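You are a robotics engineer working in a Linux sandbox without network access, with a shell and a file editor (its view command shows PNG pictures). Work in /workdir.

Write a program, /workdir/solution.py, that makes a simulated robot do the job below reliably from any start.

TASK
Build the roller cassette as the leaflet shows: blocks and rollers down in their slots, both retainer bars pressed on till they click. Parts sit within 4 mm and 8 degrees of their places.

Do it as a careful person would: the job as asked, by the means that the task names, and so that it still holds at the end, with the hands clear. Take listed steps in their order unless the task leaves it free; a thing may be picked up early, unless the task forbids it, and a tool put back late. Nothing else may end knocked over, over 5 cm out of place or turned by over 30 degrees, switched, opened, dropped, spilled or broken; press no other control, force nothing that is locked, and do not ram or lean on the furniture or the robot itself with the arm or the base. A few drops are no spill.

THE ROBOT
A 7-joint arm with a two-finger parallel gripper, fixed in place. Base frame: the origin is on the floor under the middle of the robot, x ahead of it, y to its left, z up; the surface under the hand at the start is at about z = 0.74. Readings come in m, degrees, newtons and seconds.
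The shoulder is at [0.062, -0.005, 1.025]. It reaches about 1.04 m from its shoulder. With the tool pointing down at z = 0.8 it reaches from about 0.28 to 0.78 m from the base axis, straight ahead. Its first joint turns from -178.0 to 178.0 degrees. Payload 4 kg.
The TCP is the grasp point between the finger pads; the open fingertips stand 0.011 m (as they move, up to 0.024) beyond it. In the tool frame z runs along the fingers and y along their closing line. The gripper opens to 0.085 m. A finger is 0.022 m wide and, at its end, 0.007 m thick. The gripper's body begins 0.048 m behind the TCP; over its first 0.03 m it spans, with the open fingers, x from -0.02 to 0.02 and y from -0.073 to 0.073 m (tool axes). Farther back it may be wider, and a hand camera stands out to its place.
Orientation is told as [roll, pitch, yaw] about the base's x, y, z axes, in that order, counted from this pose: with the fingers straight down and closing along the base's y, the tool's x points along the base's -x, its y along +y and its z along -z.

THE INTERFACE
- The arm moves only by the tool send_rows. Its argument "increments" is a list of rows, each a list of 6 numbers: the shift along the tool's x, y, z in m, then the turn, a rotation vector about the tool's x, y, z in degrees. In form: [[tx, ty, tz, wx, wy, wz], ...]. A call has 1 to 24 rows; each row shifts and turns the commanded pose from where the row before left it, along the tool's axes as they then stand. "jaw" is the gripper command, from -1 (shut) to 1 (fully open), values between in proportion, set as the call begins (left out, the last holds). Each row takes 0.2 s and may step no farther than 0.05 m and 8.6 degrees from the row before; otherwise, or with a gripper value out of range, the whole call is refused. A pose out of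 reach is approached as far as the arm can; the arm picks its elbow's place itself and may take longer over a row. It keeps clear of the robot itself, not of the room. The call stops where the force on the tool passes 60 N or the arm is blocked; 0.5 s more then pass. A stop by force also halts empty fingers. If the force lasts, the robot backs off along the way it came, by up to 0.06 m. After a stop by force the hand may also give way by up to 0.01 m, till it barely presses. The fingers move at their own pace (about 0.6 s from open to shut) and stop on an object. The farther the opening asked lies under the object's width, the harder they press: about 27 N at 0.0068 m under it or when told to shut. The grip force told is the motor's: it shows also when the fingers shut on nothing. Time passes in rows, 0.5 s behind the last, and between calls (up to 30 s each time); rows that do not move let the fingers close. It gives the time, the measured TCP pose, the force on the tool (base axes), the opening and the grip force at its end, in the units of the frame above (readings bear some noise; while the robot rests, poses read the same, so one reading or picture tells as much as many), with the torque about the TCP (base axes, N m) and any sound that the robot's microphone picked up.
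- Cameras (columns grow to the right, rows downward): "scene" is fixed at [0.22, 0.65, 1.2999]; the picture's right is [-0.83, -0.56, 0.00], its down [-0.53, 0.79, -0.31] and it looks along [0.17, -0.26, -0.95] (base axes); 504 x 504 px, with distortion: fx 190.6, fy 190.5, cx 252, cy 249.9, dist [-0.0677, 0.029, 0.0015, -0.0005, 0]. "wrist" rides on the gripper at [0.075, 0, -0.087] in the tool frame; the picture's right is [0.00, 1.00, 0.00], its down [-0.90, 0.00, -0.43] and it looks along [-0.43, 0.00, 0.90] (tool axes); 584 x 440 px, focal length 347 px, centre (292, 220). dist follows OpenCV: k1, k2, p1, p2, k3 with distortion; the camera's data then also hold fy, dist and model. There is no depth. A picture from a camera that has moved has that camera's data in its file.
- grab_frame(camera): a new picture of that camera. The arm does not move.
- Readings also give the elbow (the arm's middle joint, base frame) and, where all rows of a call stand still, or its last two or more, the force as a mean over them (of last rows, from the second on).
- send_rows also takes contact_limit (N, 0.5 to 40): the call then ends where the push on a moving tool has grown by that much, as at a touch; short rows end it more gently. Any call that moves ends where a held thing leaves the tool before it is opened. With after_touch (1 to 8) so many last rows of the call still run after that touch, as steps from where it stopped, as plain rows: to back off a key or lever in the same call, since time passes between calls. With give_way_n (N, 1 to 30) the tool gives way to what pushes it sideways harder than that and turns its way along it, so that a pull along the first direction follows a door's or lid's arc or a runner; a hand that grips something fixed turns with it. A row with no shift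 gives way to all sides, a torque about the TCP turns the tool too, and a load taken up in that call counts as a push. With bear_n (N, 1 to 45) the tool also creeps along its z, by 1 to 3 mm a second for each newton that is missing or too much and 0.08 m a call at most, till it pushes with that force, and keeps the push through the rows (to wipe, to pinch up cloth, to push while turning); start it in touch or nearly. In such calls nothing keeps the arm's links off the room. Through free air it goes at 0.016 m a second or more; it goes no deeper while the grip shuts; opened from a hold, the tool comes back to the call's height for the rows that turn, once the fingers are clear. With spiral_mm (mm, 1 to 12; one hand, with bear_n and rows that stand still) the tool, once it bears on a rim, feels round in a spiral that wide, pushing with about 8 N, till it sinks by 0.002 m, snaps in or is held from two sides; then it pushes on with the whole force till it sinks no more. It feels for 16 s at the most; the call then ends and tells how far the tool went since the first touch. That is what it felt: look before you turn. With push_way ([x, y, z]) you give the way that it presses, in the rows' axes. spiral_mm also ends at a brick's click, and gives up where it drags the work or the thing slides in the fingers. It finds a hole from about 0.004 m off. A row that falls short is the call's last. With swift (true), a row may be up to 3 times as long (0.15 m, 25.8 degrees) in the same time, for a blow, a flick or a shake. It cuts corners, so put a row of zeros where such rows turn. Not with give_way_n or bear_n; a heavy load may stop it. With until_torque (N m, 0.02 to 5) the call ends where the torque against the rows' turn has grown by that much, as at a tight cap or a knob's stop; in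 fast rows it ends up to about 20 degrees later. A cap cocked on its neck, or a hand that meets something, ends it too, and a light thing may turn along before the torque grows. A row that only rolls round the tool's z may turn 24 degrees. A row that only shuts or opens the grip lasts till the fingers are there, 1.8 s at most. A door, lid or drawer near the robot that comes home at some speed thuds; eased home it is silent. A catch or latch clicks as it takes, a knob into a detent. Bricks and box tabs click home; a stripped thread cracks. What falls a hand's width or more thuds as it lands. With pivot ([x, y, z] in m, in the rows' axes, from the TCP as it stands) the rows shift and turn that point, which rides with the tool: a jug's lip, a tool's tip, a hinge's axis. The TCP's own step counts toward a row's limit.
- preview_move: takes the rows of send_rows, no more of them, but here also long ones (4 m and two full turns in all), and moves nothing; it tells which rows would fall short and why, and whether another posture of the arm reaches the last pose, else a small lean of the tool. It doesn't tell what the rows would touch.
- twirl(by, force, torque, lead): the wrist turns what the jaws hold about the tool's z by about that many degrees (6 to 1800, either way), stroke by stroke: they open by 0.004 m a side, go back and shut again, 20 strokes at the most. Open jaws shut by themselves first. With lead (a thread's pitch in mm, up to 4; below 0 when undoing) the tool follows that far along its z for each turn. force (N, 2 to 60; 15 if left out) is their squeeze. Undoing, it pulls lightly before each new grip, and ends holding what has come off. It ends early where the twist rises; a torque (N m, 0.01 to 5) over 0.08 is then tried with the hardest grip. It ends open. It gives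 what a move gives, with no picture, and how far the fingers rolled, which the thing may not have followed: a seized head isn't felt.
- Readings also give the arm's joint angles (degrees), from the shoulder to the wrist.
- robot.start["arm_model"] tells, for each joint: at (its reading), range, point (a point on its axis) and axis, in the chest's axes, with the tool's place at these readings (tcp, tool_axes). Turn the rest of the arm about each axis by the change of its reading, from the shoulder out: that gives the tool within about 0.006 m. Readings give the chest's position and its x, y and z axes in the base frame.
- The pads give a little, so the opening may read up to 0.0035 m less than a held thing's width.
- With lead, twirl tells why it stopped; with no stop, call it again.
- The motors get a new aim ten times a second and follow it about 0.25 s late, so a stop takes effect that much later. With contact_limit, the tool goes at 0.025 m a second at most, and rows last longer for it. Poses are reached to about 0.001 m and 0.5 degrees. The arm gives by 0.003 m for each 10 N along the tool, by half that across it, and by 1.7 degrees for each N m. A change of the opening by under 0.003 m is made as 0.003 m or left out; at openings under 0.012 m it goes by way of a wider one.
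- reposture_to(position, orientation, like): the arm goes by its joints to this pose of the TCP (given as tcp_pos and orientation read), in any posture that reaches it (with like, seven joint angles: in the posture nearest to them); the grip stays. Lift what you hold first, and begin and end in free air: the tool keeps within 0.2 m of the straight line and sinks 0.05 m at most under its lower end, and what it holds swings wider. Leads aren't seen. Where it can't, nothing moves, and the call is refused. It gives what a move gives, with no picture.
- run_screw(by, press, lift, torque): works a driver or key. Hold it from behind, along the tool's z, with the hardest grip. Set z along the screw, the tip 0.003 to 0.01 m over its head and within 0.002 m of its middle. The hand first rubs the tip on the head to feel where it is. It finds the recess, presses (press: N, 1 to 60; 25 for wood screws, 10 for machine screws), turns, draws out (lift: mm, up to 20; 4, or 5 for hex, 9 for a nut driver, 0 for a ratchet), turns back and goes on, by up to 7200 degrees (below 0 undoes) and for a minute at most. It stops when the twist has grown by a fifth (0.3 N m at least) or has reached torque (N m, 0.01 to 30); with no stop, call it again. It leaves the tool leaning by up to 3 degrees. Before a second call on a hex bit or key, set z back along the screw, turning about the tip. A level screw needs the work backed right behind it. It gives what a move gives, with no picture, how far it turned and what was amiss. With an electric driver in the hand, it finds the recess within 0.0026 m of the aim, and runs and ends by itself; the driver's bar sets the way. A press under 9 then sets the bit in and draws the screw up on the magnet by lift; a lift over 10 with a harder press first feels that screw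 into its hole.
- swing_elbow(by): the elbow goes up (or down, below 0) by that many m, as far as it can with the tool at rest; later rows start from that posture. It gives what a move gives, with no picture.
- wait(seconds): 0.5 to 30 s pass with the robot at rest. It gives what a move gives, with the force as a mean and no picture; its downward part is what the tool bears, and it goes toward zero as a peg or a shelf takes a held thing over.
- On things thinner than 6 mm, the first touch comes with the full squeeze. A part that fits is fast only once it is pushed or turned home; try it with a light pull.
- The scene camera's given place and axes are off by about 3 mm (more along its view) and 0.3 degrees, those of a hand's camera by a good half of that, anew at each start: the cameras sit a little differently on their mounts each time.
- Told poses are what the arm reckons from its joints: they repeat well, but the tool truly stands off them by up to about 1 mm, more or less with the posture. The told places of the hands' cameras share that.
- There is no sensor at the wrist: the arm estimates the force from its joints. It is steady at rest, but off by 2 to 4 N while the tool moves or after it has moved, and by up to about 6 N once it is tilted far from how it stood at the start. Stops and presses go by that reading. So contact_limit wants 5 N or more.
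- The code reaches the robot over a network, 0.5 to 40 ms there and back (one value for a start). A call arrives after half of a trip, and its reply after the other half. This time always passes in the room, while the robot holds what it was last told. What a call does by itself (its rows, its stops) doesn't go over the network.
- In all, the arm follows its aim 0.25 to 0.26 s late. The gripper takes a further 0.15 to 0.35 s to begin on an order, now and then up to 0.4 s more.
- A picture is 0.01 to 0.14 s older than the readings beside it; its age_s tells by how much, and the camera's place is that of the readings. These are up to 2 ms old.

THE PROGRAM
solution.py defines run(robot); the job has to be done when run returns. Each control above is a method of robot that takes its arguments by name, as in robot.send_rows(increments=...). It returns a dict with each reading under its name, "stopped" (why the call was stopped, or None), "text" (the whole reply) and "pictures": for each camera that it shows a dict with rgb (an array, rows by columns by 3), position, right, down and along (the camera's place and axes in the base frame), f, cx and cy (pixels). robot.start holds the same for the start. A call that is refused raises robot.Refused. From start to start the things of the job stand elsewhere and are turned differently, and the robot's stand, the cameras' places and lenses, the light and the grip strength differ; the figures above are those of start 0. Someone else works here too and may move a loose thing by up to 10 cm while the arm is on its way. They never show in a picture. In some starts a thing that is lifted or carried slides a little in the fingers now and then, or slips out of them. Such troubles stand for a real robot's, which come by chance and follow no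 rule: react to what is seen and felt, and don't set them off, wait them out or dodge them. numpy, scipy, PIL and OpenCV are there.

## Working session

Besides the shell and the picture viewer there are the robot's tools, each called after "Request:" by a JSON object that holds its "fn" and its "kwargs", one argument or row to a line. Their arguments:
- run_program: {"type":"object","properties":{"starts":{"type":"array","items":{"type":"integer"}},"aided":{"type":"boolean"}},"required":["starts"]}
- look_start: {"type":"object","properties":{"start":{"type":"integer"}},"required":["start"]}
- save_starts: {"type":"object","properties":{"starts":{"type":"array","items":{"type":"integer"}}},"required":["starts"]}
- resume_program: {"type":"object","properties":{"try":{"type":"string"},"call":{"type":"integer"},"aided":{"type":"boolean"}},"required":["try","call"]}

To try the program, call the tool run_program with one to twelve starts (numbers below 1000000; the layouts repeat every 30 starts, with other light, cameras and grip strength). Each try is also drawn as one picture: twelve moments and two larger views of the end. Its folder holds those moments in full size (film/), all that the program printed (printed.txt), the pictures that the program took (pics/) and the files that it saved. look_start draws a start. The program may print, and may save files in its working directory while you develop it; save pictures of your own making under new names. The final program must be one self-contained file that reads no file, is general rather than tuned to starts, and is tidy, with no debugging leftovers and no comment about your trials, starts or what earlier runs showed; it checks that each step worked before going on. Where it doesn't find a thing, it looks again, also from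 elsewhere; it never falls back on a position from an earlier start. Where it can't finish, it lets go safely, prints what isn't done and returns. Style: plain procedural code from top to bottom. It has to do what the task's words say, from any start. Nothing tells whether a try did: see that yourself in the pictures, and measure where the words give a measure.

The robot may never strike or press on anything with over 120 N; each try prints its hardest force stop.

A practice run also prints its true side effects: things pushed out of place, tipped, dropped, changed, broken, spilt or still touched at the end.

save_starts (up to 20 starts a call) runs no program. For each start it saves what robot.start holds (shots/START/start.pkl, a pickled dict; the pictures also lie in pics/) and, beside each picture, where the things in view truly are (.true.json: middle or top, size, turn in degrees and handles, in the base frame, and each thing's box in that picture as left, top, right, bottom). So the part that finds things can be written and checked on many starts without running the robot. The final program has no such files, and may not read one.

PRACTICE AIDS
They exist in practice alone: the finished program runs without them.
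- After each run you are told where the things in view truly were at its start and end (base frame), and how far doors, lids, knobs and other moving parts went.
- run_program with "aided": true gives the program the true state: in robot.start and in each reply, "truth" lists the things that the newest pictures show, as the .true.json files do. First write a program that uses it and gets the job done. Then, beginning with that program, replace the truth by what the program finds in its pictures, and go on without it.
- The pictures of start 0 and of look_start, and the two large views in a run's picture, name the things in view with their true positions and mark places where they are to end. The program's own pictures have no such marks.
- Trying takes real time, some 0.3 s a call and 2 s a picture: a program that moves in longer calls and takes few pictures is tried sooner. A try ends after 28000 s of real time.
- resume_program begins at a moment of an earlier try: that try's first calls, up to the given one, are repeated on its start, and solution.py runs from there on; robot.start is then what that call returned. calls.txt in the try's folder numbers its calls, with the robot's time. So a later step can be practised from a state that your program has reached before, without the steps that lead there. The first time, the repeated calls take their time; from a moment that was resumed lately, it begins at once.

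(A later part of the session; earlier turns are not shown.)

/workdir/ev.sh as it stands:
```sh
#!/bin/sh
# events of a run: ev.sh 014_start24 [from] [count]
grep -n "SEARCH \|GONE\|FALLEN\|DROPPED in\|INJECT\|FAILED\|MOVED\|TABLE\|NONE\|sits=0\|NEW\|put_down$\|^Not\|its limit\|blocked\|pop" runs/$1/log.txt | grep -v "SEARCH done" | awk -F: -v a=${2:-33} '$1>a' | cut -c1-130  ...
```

```bash
cd /workdir; cat runs/017_start33/log.txt | cut -c1-200 | head -30; for s in 31 35; do echo == $s; ./ev.sh 017_start$s 33 45; done; grep calib runs/017*/log.txt
```

```text
calibrate q0.98 [-0.1 -1.4 2.8 0.0 -0.0 -0.0]
    travel ok=0 t=5.2 miss[-397.8 -343.1 13.5 -0.0 0.1 7.8] F[-1.4 -2.0 2.3] gap85.0  
    TEXT time_s: 5.2 | tcp_pos: [0.4021, 0.2973, 1.055] | orientation: [0.0, 0.1, 4.6] | contact_force: [-1.4, -2.0, 2.3] | torque: [0.28, -0.25, -0.1] | finger_gap: 0.085 | grip_force: 0.1 | joint an
  look v001 survey t=6
    travel ok=0 t=6.8 miss[-268.8 -194.3 13.6 -0.5 -0.0 -17.2] F[-2.8 -2.1 2.6] gap85.0  
    TEXT time_s: 6.8 | tcp_pos: [0.4023, 0.2983, 1.0549] | orientation: [0.5, -0.1, 4.6] | contact_force: [-2.8, -2.1, 2.6] | torque: [0.28, -0.36, -0.07] | finger_gap: 0.085 | grip_force: 0.1 | joint
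  look v002 survey t=8
    travel ok=0 t=8.5 miss[-89.6 -113.6 12.4 -0.5 0.1 -41.7] F[-2.7 -1.2 2.3] gap85.0  
    TEXT time_s: 8.5 | tcp_pos: [0.4035, 0.299, 1.0561] | orientation: [0.5, -0.1, 4.1] | contact_force: [-2.7, -1.2, 2.3] | torque: [0.06, -0.37, 0.02] | finger_gap: 0.085 | grip_force: 0.0 | joint a
  look v003 survey t=9
    travel ok=0 t=10.3 miss[93.8 -100.0 10.8 -0.6 0.3 -56.4] F[-1.5 -0.2 0.8] gap85.0  
    TEXT time_s: 10.3 | tcp_pos: [0.4254, 0.295, 1.0577] | orientation: [0.7, 0.0, -6.2] | contact_force: [-1.5, -0.2, 0.8] | torque: [-0.07, -0.21, 0.05] | finger_gap: 0.085 | grip_force: 0.0 | joint
  look v004 survey t=11
    travel ok=0 t=18.4 miss[-84.0 87.6 9.8 -0.0 -1.1 151.2] F[-2.2 -0.2 3.0] gap85.0  
    TEXT time_s: 18.4 | tcp_pos: [0.4409, 0.292, 1.0587] | orientation: [0.8, -0.2, -33.8] | contact_force: [-2.2, -0.2, 3.0] | torque: [-0.03, -0.25, -0.08] | finger_gap: 0.085 | grip_force: 0.2 | jo
  look v005 survey t=19
    travel ok=0 t=20.1 miss[99.3 89.3 8.4 -0.1 -2.0 175.6] F[-1.5 0.8 3.1] gap85.0  
    TEXT time_s: 20.1 | tcp_pos: [0.4419, 0.2928, 1.0601] | orientation: [1.3, 0.0, -36.2] | contact_force: [-1.5, 0.8, 3.1] | torque: [-0.2, -0.26, 0.04] | finger_gap: 0.085 | grip_force: 0.1 | joint
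  look v006 survey t=21
    travel ok=0 t=21.7 miss[268.5 159.6 8.8 -0.3 1.8 -161.4] F[-1.6 0.3 3.2] gap85.0  
    TEXT time_s: 21.7 | tcp_pos: [0.4423, 0.2939, 1.0597] | orientation: [1.3, 0.0, -37.2] | contact_force: [-1.6, 0.3, 3.2] | torque: [-0.14, -0.25, -0.01] | finger_gap: 0.085 | grip_force: 0.1 | joi
  look v007 survey t=23
    travel ok=0 t=23.4 miss[399.0 288.6 7.7 -0.6 1.6 -138.9] F[-1.9 0.8 3.5] gap85.0  
    TEXT time_s: 23.4 | tcp_pos: [0.4424, 0.2946, 1.0608] | orientation: [1.3, 0.0, -37.7] | contact_force: [-1.9, 0.8, 3.5] | torque: [-0.21, -0.3, 0.04] | finger_gap: 0.085 | grip_force: 0.1 | joint
  look v008 survey t=24
    travel ok=0 t=25.0 miss[472.3 457.1 7.8 -0.9 2.0 -116.4] F[-1.8 1.1 3.5] gap85.0  
    TEXT time_s: 25.0 | tcp_pos: [0.4427, 0.2956, 1.0607] | orientation: [1.8, 0.2, -38.2] | contact_force: [-1.8, 1.1, 3.5] | torque: [-0.22, -0.34, -0.06] | finger_gap: 0.085 | grip_force: 0.1 | joi
  look v009 survey t=26
Not finished: the frame or the cradle was not found. Still to be fitted: low block, low block, low block, low block, metal roller, metal roller, tall block, tall block, tall block, tall block, rubber 
== 31
38: SEARCH low block 4 3
122: TAKE FAILED
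123: SEARCH metal roller 2 1
131:    FALLEN metal roller (0.4619 0.3352 0.7623 y106.1) [0.4619 0.3352 0.7623] up1.0 q0.63 ev182
137: TAKE FAILED
138: SEARCH metal roller 2 1
146:    FALLEN metal roller (0.4633 0.3374 0.7695 y105.2) [0.4633 0.3374 0.7695] up1.0 q0.66 ev259
152: TAKE FAILED
153: SEARCH metal roller 2 1
161:    FALLEN metal roller (0.4632 0.3373 0.7693 y105.3) [0.4632 0.3373 0.7693] up1.0 q0.62 ev251
167: TAKE FAILED
168: SEARCH metal roller 2 1
176:    FALLEN metal roller (0.4633 0.3374 0.7692 y105.4) [0.4633 0.3374 0.7692] up1.0 q0.62 ev243
182: TAKE FAILED
183: SEARCH metal roller 2 1
191:    FALLEN metal roller (0.4630 0.3372 0.7690 y105.3) [0.4630 0.3372 0.7690] up1.0 q0.59 ev230
197: TAKE FAILED
198: SEARCH metal roller 2 1
209:    FALLEN metal roller (0.4631 0.3371 0.7677 y105.3) [0.4631 0.3371 0.7677] up1.0 q0.40 ev75
235: TAKE FAILED
236: SEARCH metal roller 1 0
258:    FALLEN metal roller (0.5594 0.3638 0.7684 y105.3) [0.5594 0.3638 0.7684] up1.0 q0.46 ev119
264: TAKE FAILED
265: SEARCH metal roller 1 0
273:    FALLEN metal roller (0.5591 0.3645 0.7671 y105.4) [0.5591 0.3645 0.7671] up1.0 q0.46 ev112
279: TAKE FAILED
280: SEARCH metal roller 1 0
302:    FALLEN metal roller (0.5594 0.3638 0.7683 y105.3) [0.5594 0.3638 0.7683] up1.0 q0.45 ev130
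308: TAKE FAILED
309: SEARCH metal roller 1 0
317:    FALLEN metal roller (0.5600 0.3636 0.7704 y105.4) [0.5600 0.3636 0.7704] up1.0 q0.55 ev190
323: TAKE FAILED
324: SEARCH metal roller 1 0
332:    FALLEN metal roller (0.5599 0.3636 0.7699 y105.4) [0.5599 0.3636 0.7699] up1.0 q0.52 ev183
338: TAKE FAILED
339: SEARCH metal roller 1 0
347:    FALLEN metal roller (0.5594 0.3637 0.7694 y105.4) [0.5594 0.3637 0.7694] up1.0 q0.46 ev153
353: TAKE FAILED
354: SEARCH metal roller 1 0
362:    FALLEN metal roller (0.5593 0.3639 0.7681 y105.3) [0.5593 0.3639 0.7681] up1.0 q0.47 ev160
368: TAKE FAILED
369: SEARCH metal roller 1 0
377:    FALLEN metal roller (0.5601 0.3635 0.7706 y105.5) [0.5601 0.3635 0.7706] up1.0 q0.48 ev179
383: TAKE FAILED
384: SEARCH metal roller 1 0
== 35
34: SEARCH low block 4 3
37:    LARGE MOVED cradle [-4.5 6.3 0.0 0.0 0.0 -0.2]
48: put_down
60: -> INSERT FAILED
61: SEARCH low block 4 3
65:    NEW low block (0.6398 0.2525 0.7385 y30.6) up1.0 q0.70
111: put_down
117: -> INSERT FAILED
118: SEARCH low block 3 2
122:    NEW low block (0.6515 0.2719 0.7385 y59.8) up1.0 q0.65
133: put_down
139: -> INSERT FAILED
140: SEARCH low block 3 2
144:    NEW low block (0.6448 0.2781 0.7385 y45.5) up1.0 q0.64
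188: put_down
191:    NEW retainer bar (0.6853 0.1841 0.7385 y18.0) up1.0 q0.74
195: -> INSERT FAILED
196: SEARCH low block 3 2
200:    FALLEN low block (0.6243 0.3021 0.7434 y14.8) [0.6238 0.3017 0.7505] up1.0 q0.34 ev58
205:    GONE retainer bar (0.6853 0.1841 0.7385 y18.0)
212: put_down
218: -> INSERT FAILED
219: SEARCH low block 3 2
223:    NEW low block (0.6445 0.2779 0.7385 y52.8) up1.0 q0.66
267: put_down
273: -> INSERT FAILED
274: SEARCH low block 3 2
278:    FALLEN low block (0.6239 0.3127 0.7435 y16.4) [0.6236 0.3123 0.7505] up1.0 q0.37 ev64
292: put_down
304: -> INSERT FAILED
305: SEARCH low block 3 2
309:    NEW low block (0.6435 0.2898 0.7385 y59.3) up1.0 q0.67
353: put_down
359: -> INSERT FAILED
360: SEARCH low block 3 2
364:    FALLEN low block (0.6231 0.3137 0.7431 y15.3) [0.6228 0.3133 0.7502] up1.0 q0.36 ev62
375: put_down
381: -> INSERT FAILED
382: SEARCH low block 3 2
386:    FALLEN low block (0.6378 0.2839 0.7428 y29.1) [0.6374 0.2842 0.7499] up1.0 q0.34 ev61
430: put_down
438: -> INSERT FAILED
439: SEARCH low block 3 2
443:    NEW low block (0.6416 0.2792 0.7385 y57.7) up1.0 q0.64
454: put_down
runs/017_start30/log.txt:calibrate q0.97 [0.1 0.4 0.4 -0.0 -0.0 0.0]
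runs/017_start31/log.txt:calibrate q0.94 [0.4 -1.0 -2.3 0.0 -0.0 -0.1]
runs/017_start32/log.txt:calibrate q0.96 [1.0 -0.9 1.3 0.1 0.0 -0.0]
runs/017_start33/log.txt:calibrate q0.98 [-0.1 -1.4 2.8 0.0 -0.0 -0.0]
runs/017_start34/log.txt:calibrate q0.90 [-0.5 -0.8 0.1 -0.0 -0.0 -0.0]
runs/017_start35/log.txt:calibrate q0.57 [0.1 -0.1 3.9 0.0 0.0 0.0]
runs/017_start36/log.txt:calibrate q0.88 [-0.5 0.3 -0.9 0.0 0.0 -0.0]
runs/017_start37/log.txt:calibrate q0.90 [-1.0 1.6 1.3 -0.0 -0.0 -0.1]
runs/017_start38/log.txt:calibrate q0.94 [-0.7 0.8 0.0 -0.0 -0.0 0.0]
runs/017_start39/log.txt:calibrate q0.89 [-1.4 -1.9 0.6 -0.0 0.0 -0.1]
```

```bash
cd /workdir; sed -n 3p runs/017_start33/log.txt | cut -c1-900; sed -n 6p runs/017_start33/log.txt | cut -c150-900; head -12 runs/017_start33/calls.txt | cut -c1-250; sed -n 116,123p runs/017_start31/log.txt | cut -c1-700; sed -n 34,62p runs/017_start35/log.txt | cut -c1-150
```

```text
    TEXT time_s: 5.2 | tcp_pos: [0.4021, 0.2973, 1.055] | orientation: [0.0, 0.1, 4.6] | contact_force: [-1.4, -2.0, 2.3] | torque: [0.28, -0.25, -0.1] | finger_gap: 0.085 | grip_force: 0.1 | joint angles: [175.5, -42.3, 93.6, 81.8, 42.3, 93.7, 107.2] | elbow: [0.3388, -0.0101, 1.3402] | out of reach, approached as far as the arm can: row 15 (row 15: joint 1 at its end (1 is at the shoulder); short by 0.023 m and 0.0 degrees) | joints allow a turn about the tool's z of: [280.0, -70.0] | chest position: [0.0001, 0.0001, 1.0247] | chest axes: [[1.0, 0.0, 0.0], [0.0, 1.0, 0.0], [0.0, 0.0, 1.0]]
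0.07] | finger_gap: 0.085 | grip_force: 0.1 | joint angles: [175.2, -42.3, 93.3, 82.1, 42.3, 93.2, 107.2] | elbow: [0.339, -0.011, 1.34] | out of reach, approached as far as the arm can: row 1 (row 1: joint 1 at its end (1 is at the shoulder); short by 0.021 m and 1.0 degrees) | joints allow a turn about the tool's z of: [280.0, -70.0] | chest position: [0.0001, 0.0001, 1.0247] | chest axes: [[1.0, 0.0, 0.0], [0.0, 1.0, 0.0], [0.0, 0.0, 1.0]]
1 5.2 s send_rows
2 6.1 s send_rows
3 6.1 s grab_frame
4 6.8 s send_rows
5 7.7 s send_rows
6 7.7 s grab_frame
7 8.5 s send_rows
8 9.4 s send_rows
9 9.4 s grab_frame
10 10.3 s send_rows
11 11.2 s send_rows
12 11.2 s grab_frame
    frame ok=1 q0.64 d[-0.0 -0.1 0.0 0.0 0.0 0.1]
    sits=1 low block q0.55 d[0.3 0.0 0.3 -0.0 0.0 0.2]
 plan 1.3s seat
 take metal roller (0.4610 0.3368 0.7685 y-74.7) up1.0 r0.524 ax1 p0 r0 tw65
    travel ok=0 t=222.8 miss[-59.5 38.1 -1.1 -0.1 0.4 1.1] F[0.8 -1.1 1.0] gap35.2  
    TEXT time_s: 222.8 | tcp_pos: [0.5135, 0.2895, 0.8946] | orientation: [0.1, 0.4, -75.8] | contact_force: [0.8, -1.1, 1.0] | torque: [0.33, -0.06, 0.0] | finger_gap: 0.0352 | grip_force: 0.1 | joint angles: [175.4, -65.4, 95.2, 81.9, 64.9, 88.3, 28.3] | elbow: [0.4401, -0.018, 1.2052] | out of reach, approached as far as the arm can: row 11 (row 11: joint 1 at its end (1 is at the shoulder); short by 0.018 m and 0.0 degrees) | joints allow a turn about the tool's z of: [200.0, -150.0] | chest position: [0.0, -0.0, 1.0248] | chest axes: [[1.0, 0.0, 0.0], [0.0, 1.0, 0.0], [0.0, 0.0, 1.0]]
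 TAKE FAILED
 SEARCH metal roller 2 1
 SEARCH low block 4 3
  look v005 look_round t=43
  look v006 look_round t=51
    LARGE MOVED cradle [-4.5 6.3 0.0 0.0 0.0 -0.2]
 SEARCH done
 plan 0.4s seat
 take low block (0.3858 0.3758 0.7385 y140.7) up1.0 r0.497 ax0 p-3 r0 tw1
  look v007 take t=67
    lower ok=1 t=73.6 miss[0.1 0.2 1.3 0.0 -0.3 0.3] F[-2.1 1.1 0.8] gap30.9  
    set_jaw ok=1 t=74.7 miss[-0.4 0.3 -1.0 0.5 0.0 0.2] F[-2.3 1.1 0.5] gap18.9  
 insert low block (-0.0850 -0.0210 0.0142 y180.0) r0.539
  look v008 sight t=82
    hold low q0.35 d[0.9 0.7 15.2] rot[0.3 43.5 0.3] 
    frame ok=1 q0.55 d[-0.9 0.1 0.0 0.0 0.0 -0.1]
 put_down
  look v009 put_down t=106
    hold low q0.37 d[-4.0 -0.8 -17.5] rot[-0.2 -84.6 -0.3] 
  look v010 put_down t=126
    hold low q0.37 d[-0.2 0.0 0.3] rot[0.1 0.5 -0.0] 
  look v011 put_down t=148
    hold low q0.35 d[3.7 1.4 3.0] rot[0.2 41.9 0.7] 
  look v012 put_down t=166
    hold low q0.34 d[-0.2 0.1 0.4] rot[-0.1 1.3 0.2] 
    lower ok=0 t=177.8 miss[-0.9 -0.4 -5.1 0.0 -0.1 -0.1] F[-1.5 0.4 0.5] gap18.9 stopped in row 8: touch 
    release at [-11.1 -387.4 -1.2 -1.2 0.2 -14.0]
    set_jaw ok=1 t=180.1 miss[-0.0 0.0 0.0 0.0 0.0 -0.0] F[-1.5 0.3 0.1] gap24.8  
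 -> INSERT FAILED
 SEARCH low block 4 3
  look v013 look_round t=185
```

Request:
{"fn": "save_starts", "kwargs": {
  "starts": [31,33,35,100,101,102,103,104,105,106,107,108,109,110,111,112,113,114,115,116]
}}

```text
shots/31: start.pkl, pics/000_scene.true.json, pics/000_wrist.true.json
shots/33: start.pkl, pics/000_scene.true.json, pics/000_wrist.true.json
shots/35: start.pkl, pics/000_scene.true.json, pics/000_wrist.true.json
shots/100: start.pkl, pics/000_scene.true.json, pics/000_wrist.true.json
shots/101: start.pkl, pics/000_scene.true.json, pics/000_wrist.true.json
shots/102: start.pkl, pics/000_scene.true.json, pics/000_wrist.true.json
shots/103: start.pkl, pics/000_scene.true.json, pics/000_wrist.true.json
shots/104: start.pkl, pics/000_scene.true.json, pics/000_wrist.true.json
shots/105: start.pkl, pics/000_scene.true.json, pics/000_wrist.true.json
shots/106: start.pkl, pics/000_scene.true.json, pics/000_wrist.true.json
shots/107: start.pkl, pics/000_scene.true.json, pics/000_wrist.true.json
shots/108: start.pkl, pics/000_scene.true.json, pics/000_wrist.true.json
shots/109: start.pkl, pics/000_scene.true.json, pics/000_wrist.true.json
shots/110: start.pkl, pics/000_scene.true.json, pics/000_wrist.true.json
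shots/111: start.pkl, pics/000_scene.true.json, pics/000_wrist.true.json
shots/112: start.pkl, pics/000_scene.true.json, pics/000_wrist.true.json
shots/113: start.pkl, pics/000_scene.true.json, pics/000_wrist.true.json
shots/114: start.pkl, pics/000_scene.true.json, pics/000_wrist.true.json
shots/115: start.pkl, pics/000_scene.true.json, pics/000_wrist.true.json
shots/116: start.pkl, pics/000_scene.true.json, pics/000_wrist.true.json
```

Request:
{"fn": "save_starts", "kwargs": {
  "starts": [117,118,119,120,121,122,123,124,125,126,127,128,129,130,131,132,133,134,135,136]
}}

```text
shots/117: start.pkl, pics/000_scene.true.json, pics/000_wrist.true.json
shots/118: start.pkl, pics/000_scene.true.json, pics/000_wrist.true.json
shots/119: start.pkl, pics/000_scene.true.json, pics/000_wrist.true.json
shots/120: start.pkl, pics/000_scene.true.json, pics/000_wrist.true.json
shots/121: start.pkl, pics/000_scene.true.json, pics/000_wrist.true.json
shots/122: start.pkl, pics/000_scene.true.json, pics/000_wrist.true.json
shots/123: start.pkl, pics/000_scene.true.json, pics/000_wrist.true.json
shots/124: start.pkl, pics/000_scene.true.json, pics/000_wrist.true.json
shots/125: start.pkl, pics/000_scene.true.json, pics/000_wrist.true.json
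shots/126: start.pkl, pics/000_scene.true.json, pics/000_wrist.true.json
shots/127: start.pkl, pics/000_scene.true.json, pics/000_wrist.true.json
shots/128: start.pkl, pics/000_scene.true.json, pics/000_wrist.true.json
shots/129: start.pkl, pics/000_scene.true.json, pics/000_wrist.true.json
shots/130: start.pkl, pics/000_scene.true.json, pics/000_wrist.true.json
shots/131: start.pkl, pics/000_scene.true.json, pics/000_wrist.true.json
shots/132: start.pkl, pics/000_scene.true.json, pics/000_wrist.true.json
shots/133: start.pkl, pics/000_scene.true.json, pics/000_wrist.true.json
shots/134: start.pkl, pics/000_scene.true.json, pics/000_wrist.true.json
shots/135: start.pkl, pics/000_scene.true.json, pics/000_wrist.true.json
shots/136: start.pkl, pics/000_scene.true.json, pics/000_wrist.true.json
```

Request:
{"fn": "save_starts", "kwargs": {
  "starts": [137,138,139,140,141,142,143,144,145,146,147,148,149,150,151,152,153,154,155,156]
}}

```text
shots/137: start.pkl, pics/000_scene.true.json, pics/000_wrist.true.json
shots/138: start.pkl, pics/000_scene.true.json, pics/000_wrist.true.json
shots/139: start.pkl, pics/000_scene.true.json, pics/000_wrist.true.json
shots/140: start.pkl, pics/000_scene.true.json, pics/000_wrist.true.json
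shots/141: start.pkl, pics/000_scene.true.json, pics/000_wrist.true.json
shots/142: start.pkl, pics/000_scene.true.json, pics/000_wrist.true.json
shots/143: start.pkl, pics/000_scene.true.json, pics/000_wrist.true.json
shots/144: start.pkl, pics/000_scene.true.json, pics/000_wrist.true.json
shots/145: start.pkl, pics/000_scene.true.json, pics/000_wrist.true.json
shots/146: start.pkl, pics/000_scene.true.json, pics/000_wrist.true.json
shots/147: start.pkl, pics/000_scene.true.json, pics/000_wrist.true.json
shots/148: start.pkl, pics/000_scene.true.json, pics/000_wrist.true.json
shots/149: start.pkl, pics/000_scene.true.json, pics/000_wrist.true.json
shots/150: start.pkl, pics/000_scene.true.json, pics/000_wrist.true.json
shots/151: start.pkl, pics/000_scene.true.json, pics/000_wrist.true.json
shots/152: start.pkl, pics/000_scene.true.json, pics/000_wrist.true.json
shots/153: start.pkl, pics/000_scene.true.json, pics/000_wrist.true.json
shots/154: start.pkl, pics/000_scene.true.json, pics/000_wrist.true.json
shots/155: start.pkl, pics/000_scene.true.json, pics/000_wrist.true.json
shots/156: start.pkl, pics/000_scene.true.json, pics/000_wrist.true.json
```

```bash
cd /workdir && ls && wc -l src/*.py dbg.py && cat build.sh && cat src/a_geometry.py src/c_motion.py
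```

```text
build.sh
dbg.py
dev.py
e1.py
ed.py
ev.sh
f1.py
f2.py
f3.py
f4.py
f5.py
geo.py
lib0.py
m.py
m2.py
m3.py
pics
runs
shots
solution.py
src
src_v1
st.py
start0
t0.py
t1.py
t10.py
t11.py
t12.py
t13.py
t14.py
t15.py
t16.py
t17.py
t18.py
t19.py
t2.py
t20.py
t21.py
t22.py
t23.py
t24.py
t25.py
t26.py
t27.py
t28.py
t29.py
t3.py
t30.py
t31.py
t32.py
t4.py
t5.py
t6.py
t7.py
t8.py
t9.py
t_cal.py
t_scene.py
tmp
tools_m.py
  248 src/a_geometry.py
  259 src/b_vision.py
  270 src/b_vision2.py
  206 src/c_motion.py
  258 src/d_know.py
  232 src/e_plan.py
  237 src/f_handle.py
  148 dbg.py
 1858 total
#!/bin/sh
cd /workdir; if [ "$1" = final ]; then cat src/*.py > solution.py; else cat src/*.py dbg.py > solution.py; fi; python -c "import solution"
"""Builds the roller cassette in the leaflet's order: low blocks, metal rollers, tall blocks,
rubber rollers, the adhesive roll and the two retainer bars.

Things are found by fitting edge models to the hand camera's pictures. Poses are 4 x 4 matrices
in metres, angles are degrees, and the shapes are given in millimetres. A block's x runs along
its notch, a bar's y along its length, and the x of a roller or the frame along the roller axis.
"""
from contextlib import suppress
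from functools import cache
from itertools import islice, product
from types import SimpleNamespace

import cv2
import numpy as np
from scipy.fft import fft2, ifft2
from scipy.ndimage import gaussian_filter
from scipy.spatial import ConvexHull
from scipy.spatial.transform import Rotation

MM = 0.001
SIDES = (-1, 1)


# ---------------------------------------------------------------- poses

def pose(x=0.0, y=0.0, z=0.0, yaw=0.0, pitch=0.0, roll=0.0):
    T = np.eye(4)
    T[:3, :3] = Rotation.from_euler("xyz", [roll, pitch, yaw], degrees=True).as_matrix()
    T[:3, 3] = x, y, z
    return T


def screw(step):
    """The pose for a shift and a rotation vector in degrees."""
    T = pose(*step[:3])
    T[:3, :3] = Rotation.from_rotvec(step[3:], degrees=True).as_matrix()
    return T


def step_between(A, B):
    """The shift and rotation vector, in A's axes, that lead to B."""
    D = inverse(A) @ B
    return np.r_[D[:3, 3], Rotation.from_matrix(D[:3, :3]).as_rotvec(degrees=True)]


def inverse(T):
    return np.linalg.inv(T)


def apply(T, points):
    return np.asarray(points) @ T[:3, :3].T + T[:3, 3]


def norm(v):
    return np.linalg.norm(v, axis=-1)


def unit(v):
    return np.asarray(v) / norm(v)


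def angle_between(a, b):
    return np.degrees(np.arctan2(norm(np.cross(a, b)), np.dot(a, b)))


def wrap(angle):
    return (angle + 180) % 360 - 180


def heading(v):
    return np.degrees(np.arctan2(v[1], v[0]))


def turned(T, rotation, point):
    """The pose, turned about a point by a rotation vector in the base's axes."""
    return pose(*point) @ screw(np.r_[0, 0, 0, rotation]) @ pose(*-np.asarray(point)) @ T


def rotation_onto(a, b):
    """The rotation vector that turns one direction onto another."""
    return Rotation.align_vectors([b], [a])[0].as_rotvec(degrees=True)


def apart(A, B):
    """The distance between two poses, seen from above."""
    return norm(A[:2, 3] - B[:2, 3])


DOWN = pose(pitch=180)


# ---------------------------------------------------------------- shapes

def slab(x, y, z, top_x=None, top_y=None):
    """The corners of a box, whose top may be narrowed to a chamfer."""
    rings = ((x, y, z[0]), (top_x or x, top_y or y, z[1]))
    return MM * np.array([[sorted(xs)[i], sorted(ys)[j], height] for xs, ys, height in rings
                          for i, j in ((0, 0), (1, 0), (1, 1), (0, 1))])


def ring(x, radius, count):
    angles = np.arange(count) * 2 * np.pi / count
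    return np.c_[np.full(count, x), radius * np.cos(angles), radius * np.sin(angles)]


def faces_of(corners):
    return np.unique(ConvexHull(corners).equations.round(7), axis=0)


def outside_by(solids, points):
    """How far each point lies outside the nearest of some convex solids."""
    return np.min([(points @ f[:, :3].T + f[:, 3]).max(1) for f in solids], axis=0)


def solid_model(hulls, **edges):
    """A thing made of convex hulls, with the box round it."""
    low, high = np.concatenate(hulls).min(0), np.concatenate(hulls).max(0)
    return SimpleNamespace(hulls=hulls, solids=[faces_of(hull) for hull in hulls], low=low, high=high,
                           box=np.c_[np.r_[np.eye(3), -np.eye(3)], np.r_[-high, low]], **edges)


def build_model(slabs=(), rods=(), spacing=1.5, pins=(), most=1000):
    """A thing made of slabs and of rods along x (from, to, radius), with at most so many points on each edge."""
    spacing, rods = spacing * MM, np.array(rods) * MM
    hulls = list(slabs) + [np.r_[ring(a, r, 16), ring(b, r, 16)] for a, b, r in rods]
    solids = [faces_of(hull) for hull in hulls]
    points, tangents = [], []
    for corners, i in product(slabs, range(4)):
        for a, b in (corners[[i, (i + 1) % 4]], corners[[i + 4, (i + 1) % 4 + 4]], corners[[i, i + 4]]):
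            count = min(int(norm(b - a) / spacing + 0.3), most)
            points += [a + (b - a) * (k + 0.5) / count for k in range(count)]
            tangents += [(b - a) / norm(b - a)] * count
    for a, b, radius in rods:
        for x in (a, b):
            rim = ring(x, radius, int(2 * np.pi * radius / spacing))
            points += list(rim)
            tangents += list(np.cross([1, 0, 0], rim) / radius)
    points, tangents = np.array(points), np.array(tangents)
    # Seams where two solids meet flush, and buried edges, don't show.
    u = np.cross(tangents, [0.31, 0.57, 0.76])
    u /= norm(u)[:, None]
    v = np.cross(tangents, u)
    filled = sum(outside_by(solids, points + 0.1 * MM * (u * np.cos(a) + v * np.sin(a))) < 0
                 for a in np.arange(24) * np.pi / 12)
    shown = (abs(filled - 12) > 1) & (filled < 23)
    skin = [points[::4]] + [ring(x, radius, 8) for a, b, radius in rods for x in np.arange(a, b, 4 * MM)]
    return solid_model(hulls + list(pins), rods=rods, spacing=spacing, points=points[shown], tangents=tangents[shown],
                       skin=np.concatenate(skin))


def frame_model():
    slabs = [slab((-110, 110), (-60, 60), (0, 9))]
    for s in SIDES:
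        x = (80 * s, 90 * s)
        slabs.append(slab(x, (-12, 12), (9, 65.5)))
        for q in SIDES:
            slabs.append(slab(x, (12 * q, 30 * q), (9, 13.5)))
            for a, b, foot in ((30, 50, 9), (4.35, 12, 65.5)):
                slabs.append(slab(x, (a * q, b * q), (foot, 83.5)))
                slabs.append(slab(x, (a * q, b * q), (83.5, 85.5), (81.8 * s, 88.2 * s),
                                  ((a + 1.8) * q, (b - 1.8) * q)))
    pins = [slab((82.5 * s, 87.5 * s), (37.5 * q, 42.5 * q), (85.5, 96)) for s, q in product(SIDES, SIDES)]
    return build_model(slabs, spacing=2, pins=pins)


def block_model(floor, height):
    slabs = []
    for x, half in (((-9.4, -5.25), 13), ((-5.25, 5.25), 8.65), ((5.25, 9.4), 13)):
        slabs.append(slab(x, (-half, half), (0, floor)))
        for q in SIDES:
            y = (4.3 * q, half * q)
            slabs.append(slab(x, y, (floor, height - 1.5)))
            slabs.append(slab(x, y, (height - 1.5, height), x, (5.8 * q, half * q)))
    return build_model(slabs, spacing=1.2)


def roller_model(half, radius, collar):
    return build_model(rods=[(-half, half, radius), (-97.3, 97.3, 3.8),
                             (collar - 3.2, collar, 6.3), (-collar, 3.2 - collar, 6.3)])


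def bar_model():
    base, rib = slab((-8, 8), (-49.8, 49.8), (0, 11)), slab((-7.4, 7.4), (-24.6, 24.6), (11, 18))
    return build_model([base, rib], spacing=1.2, most=16)


def cradle_model():
    slabs = [slab((-97, 97), (-132.5, 132.5), (0, 6))]
    ends = [-132.5] + [y + 4.5 * s for y in CRADLE_SEATS for s in SIDES] + [132.5]
    for s in SIDES:
        slabs.append(slab((83 * s, 91 * s), (-132.5, 132.5), (6, 26)))
        slabs += [slab((83 * s, 91 * s), ends[k:k + 2], (26, 32)) for k in range(0, len(ends), 2)]
    return build_model(slabs, spacing=3)


def leaflet_model():
    card = apply(pose(z=2 * MM, roll=60), slab((-213, 213), (0, 305), (-2, 0)))
    return build_model([card], spacing=6)


SLOTS = list(product((-0.085, 0.085), (-0.021, 0.021)))
CRADLE_SEATS = (-108.5, -58.5, -8.5, 41.5, 101.5)
MODELS = {
    "frame": frame_model(),
    "cradle": cradle_model(),
    "leaflet": leaflet_model(),
    "low block": block_model(6.3, 14.2),
    "tall block": block_model(16.6, 26.3),
    "metal roller": roller_model(55, 11.85, 73.8),
    "rubber roller": roller_model(55, 11.85, 73.8),
    "adhesive roll": roller_model(52.3, 21.85, 78.5),
    "retainer bar": bar_model(),
}


def thing(kind, T, seen_from=np.inf):
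    return SimpleNamespace(kind=kind, model=MODELS[kind], pose=T, seen_from=seen_from, first_eye=None, sure=True)


def clearance(points, things):
    """The least distance between some points and some things, up to 15 mm."""
    least = 0.015
    for item in things:
        local = apply(inverse(item.pose), points)
        near = local[(local @ item.model.box[:, :3].T + item.model.box[:, 3]).max(1) < least]
        if len(near):
            least = min(least, outside_by(item.model.solids, near).min())
    return least


PALM = slab((-14.5, 14.5), (-20, 20), (-78, -48))


def fingertip(gap):
    """How far the fingertips stand beyond the TCP; they swing on an arc."""
    return np.sqrt(0.0575 ** 2 - (gap / 2 - 0.0057) ** 2) - 0.033


def finger_slabs(gap):
    """The pads, knuckles and links of both fingers, in the tool's axes."""
    y, tip = gap / 2 / MM, fingertip(gap) / MM
    slabs = []
    for s in SIDES:
        slabs.append(slab((-11, 11), (y * s, (y + 7) * s), (tip - 38, tip)))
        slabs.append(slab((-14, 14), ((y + 3) * s, (y + 32) * s), (tip - 52, tip - 5),
                          (-8, 8), ((y + 5) * s, (y + 10) * s)))
        slabs.append(slab((-20, 20), (8 * s, 68 * s), (-75, tip - 42), (-20, 20), ((y + 3) * s, (y + 31) * s)))
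    return slabs


# ---------------------------------------------------------------- moving

UPPER_ARM, FOREARM, WRIST = 0.4207, 0.3143, 0.3095
ARM_REACH = 0.729
CARRY_HEIGHT = 0.155


class Unfinished(Exception):
    """The job can't be carried on."""


class Dropped(Exception):
    """The part has left the fingers."""


def tool_pose(reading):
    roll, pitch, yaw = reading["orientation"]
    return pose(*reading["tcp_pos"], yaw, pitch, roll) @ DOWN


def bearing(job, T):
    """The direction of a pose from the shoulder."""
    return heading(T[:3, 3] - job.shoulder)


def radius(job, T):
    return norm(T[:2, 3] - job.shoulder[:2])


def stretch(job, T):
    """The distance from shoulder to wrist that a tool pose asks for."""
    return norm(apply(T, [0, 0, -WRIST]) - job.shoulder)


def wrist_angles(job, T):
    """Roughly the last three joints' angles for a tool pose, with the elbow up; the first two without sign."""
    reach = apply(T, [0, 0, -WRIST]) - job.shoulder
    side, length = unit(np.cross([0, 0, 1], reach)), norm(reach)
    droop = np.arccos(min(1, (FOREARM ** 2 + length ** 2 - UPPER_ARM ** 2) / (2 * FOREARM * length)))
    forearm = Rotation.from_rotvec(droop * side).apply(reach)
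    hinge = np.cross(forearm, T[:3, 2])
    return (angle_between(hinge, side), angle_between(forearm, T[:3, 2]),
            heading([-hinge @ T[:3, 1], hinge @ T[:3, 0]]))


def twist(job, T):
    return wrist_angles(job, T)[2]


def drawn_in(job, T, distance):
    """The pose, shifted toward the robot by some distance."""
    return pose(*(job.shoulder[:2] - T[:2, 3]) * max(distance, 0) / radius(job, T)) @ T


def within_reach(job, T):
    while stretch(job, T) > ARM_REACH and radius(job, T) > 0.3:
        T = drawn_in(job, T, max(stretch(job, T) - ARM_REACH, MM))
    return T


def raised(job, T):
    """The pose, lifted to a height that clears the frame."""
    return within_reach(job, pose(z=max(0, job.table + CARRY_HEIGHT - T[2, 3])) @ T)


def leaned(job, T):
    """The pose, leaned toward the robot about the fingertips as far as is needed to reach it."""
    axis = unit(np.cross(T[:3, 3] - job.shoulder, [0, 0, 1]))
    for _ in range(100):
        if stretch(job, T) <= ARM_REACH:
            break
        T = turned(T, 0.2 * axis, apply(T, [0, 0, 0.02]))
    return T


def straightened(T):
    """The tool pose, set upright if it leans steeply."""
    steep = angle_between(T[:3, 2], [0, 0, -1]) > 32
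    return turned(T, rotation_onto(T[:3, 2], [0, 0, -1]), T[:3, 3]) if steep else T


def station(job, direction, distance, height, facing):
    """A tool pose above the table, with the camera standing that far round from straight outward."""
    return pose(*job.shoulder[:2], job.table, direction) @ pose(distance, 0, height, facing) @ DOWN


def send(job, batch, **options):
    """Sends the tool through up to 24 poses, one to a row. Tells whether it got through."""
    rows = [step_between(A, B).round(6).tolist() for A, B in zip([job.aim] + batch, batch)]
    job.reading = job.robot.send_rows(increments=rows, **options)
    job.tool = tool_pose(job.reading)
    heard = str(job.reading.get("heard"))
    job.clicked = (job.clicked or "snap" in heard or "click" in heard) and "pop" not in heard
    miss = step_between(batch[-1], job.tool)
    if job.reading["stopped"] or norm(miss[:3]) > 0.02 or norm(miss[3:]) > 4:
        job.aim = job.tool
        return False
    # In free air the tool stands where it was sent, under load it gives way.
    loaded = norm(job.reading["contact_force"]) > 5
    job.aim = batch[-1] if loaded else batch[-1] @ screw(miss * [1, 1, 1, 0.4, 0.4, 0.4])
    return True


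def follow(job, poses, **options):
    """Sends the tool through poses and watches over the grip. Tells whether it got through."""
    for first in range(0, len(poses), 24):
        arrived = send(job, poses[first:first + 24], **options)
        if job.held and not grip_fits(job, job.held.width):
            raise Dropped
        if not arrived:
            job.bumps += any(words in str(job.reading["stopped"]) for words in ("its limit", "blocked"))
            if job.bumps > 1:
                job.bumps = 0
                raise Unfinished("the hand ran into something that was not seen")
            return False
    return True


def grip_fits(job, width):
    return -0.005 < job.reading["finger_gap"] - width < 0.003


def line(A, B, stride=0.03):
    step = step_between(A, B)
    count = int(max(norm(step[:3]) / stride, norm(step[3:]) / 7)) + 1
    return [A @ screw(step * (k + 1) / count) for k in range(count)]


def arc(job, A, B):
    """Poses round the robot from A to B, turning the way that the last joint allows."""
    joint = job.reading["joint angles"][6]
    turn = twist(job, B) - joint - wrap(twist(job, A) - joint)
    swing = wrap(bearing(job, B) - bearing(job, A))

    def swung(T, share):
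        return turned(turned(T, [0, 0, turn * share], T[:3, 3]), [0, 0, swing * share], job.shoulder)

    rest = step_between(A, swung(B, -1))
    count = int(max((np.radians(abs(swing)) * 0.7 + norm(rest[:3])) / 0.04,
                    (abs(swing + turn) + norm(rest[3:])) / 7, abs(turn) / 8)) + 1
    return [swung(A @ screw(rest * (k + 1) / count), (k + 1) / count) for k in range(count)]


def move(job, T, stride=0.03, **options):
    return follow(job, line(job.aim, T, stride) + [T], **options)


def lower(job, T, force, **options):
    """Moves in a straight line till it touches. Tells whether it got there untouched."""
    return follow(job, line(job.aim, T, 0.005), contact_limit=force, **options)


def settle(job, T):
    """Goes to a pose in free air and takes up what the joints lag behind."""
    for _ in range(4):
        if not move(job, T, 0.02):
            return False
        miss = step_between(job.tool, T)
        if norm(miss[:3]) < 0.4 * MM and norm(miss[3:]) < 0.35:
            break
    return True


def travel(job, T, **options):
    """Goes to a pose at a height that clears the frame, and keeps in from the leaflet on the way."""
    start, end = raised(job, job.aim), raised(job, T)
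    middle = [start, end]
    if apart(start, end) > 0.06 or norm(step_between(start, end)[3:]) > 30:
        middle = [within_reach(job, straightened(drawn_in(job, U, radius(job, U) - 0.58))) for U in middle]
    path = line(job.aim, start) + line(start, middle[0]) + arc(job, *middle) + line(middle[1], end)
    path = [B for A, B in zip([job.aim] + path, path) if not np.allclose(A, B, atol=1e-4)]
    if follow(job, path + [end], **options) and lower(job, T, 12):
        return move(job, T)
    move(job, raised(job, job.aim))
    return False


def jaw_for(gap):
    return float(np.clip(gap / 0.0428 - 1, -1, 1))


def set_jaw(job, gap):
    """Brings the fingers to an opening, or onto what lies between them."""
    follow(job, [job.aim], jaw=jaw_for(gap))


def look(job):
    picture = job.robot.grab_frame(camera="wrist")["pictures"]["wrist"]
    return make_view(picture, job.tool @ job.mount, job.tool, job.reading["finger_gap"])


def begin(robot):
    """Sets up what is kept through the job, and finds the hand camera's true place."""
    start, picture = robot.start, robot.start["pictures"]["wrist"]
    job = SimpleNamespace(robot=robot, reading=start, tool=tool_pose(start), aim=tool_pose(start), table=0.7385,
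                          frame=None, cradle=None, leaflet=None, loose=[], placed=[], ground=[], last_seen={},
                          failed_picks=[], held=None, clicked=False, bumps=0)
    chest = np.eye(4)
    chest[:3, :3], chest[:3, 3] = np.transpose(start["chest axes"]), start["chest position"]
    joints = start["arm_model"]["point"]
    job.shoulder = apply(chest, [joints[0][0], joints[0][1], joints[1][2]])
    view = make_view(picture, camera_pose(picture), job.tool, start["finger_gap"])
    job.mount, quality = calibrate(view, start["finger_gap"])
    return job
```

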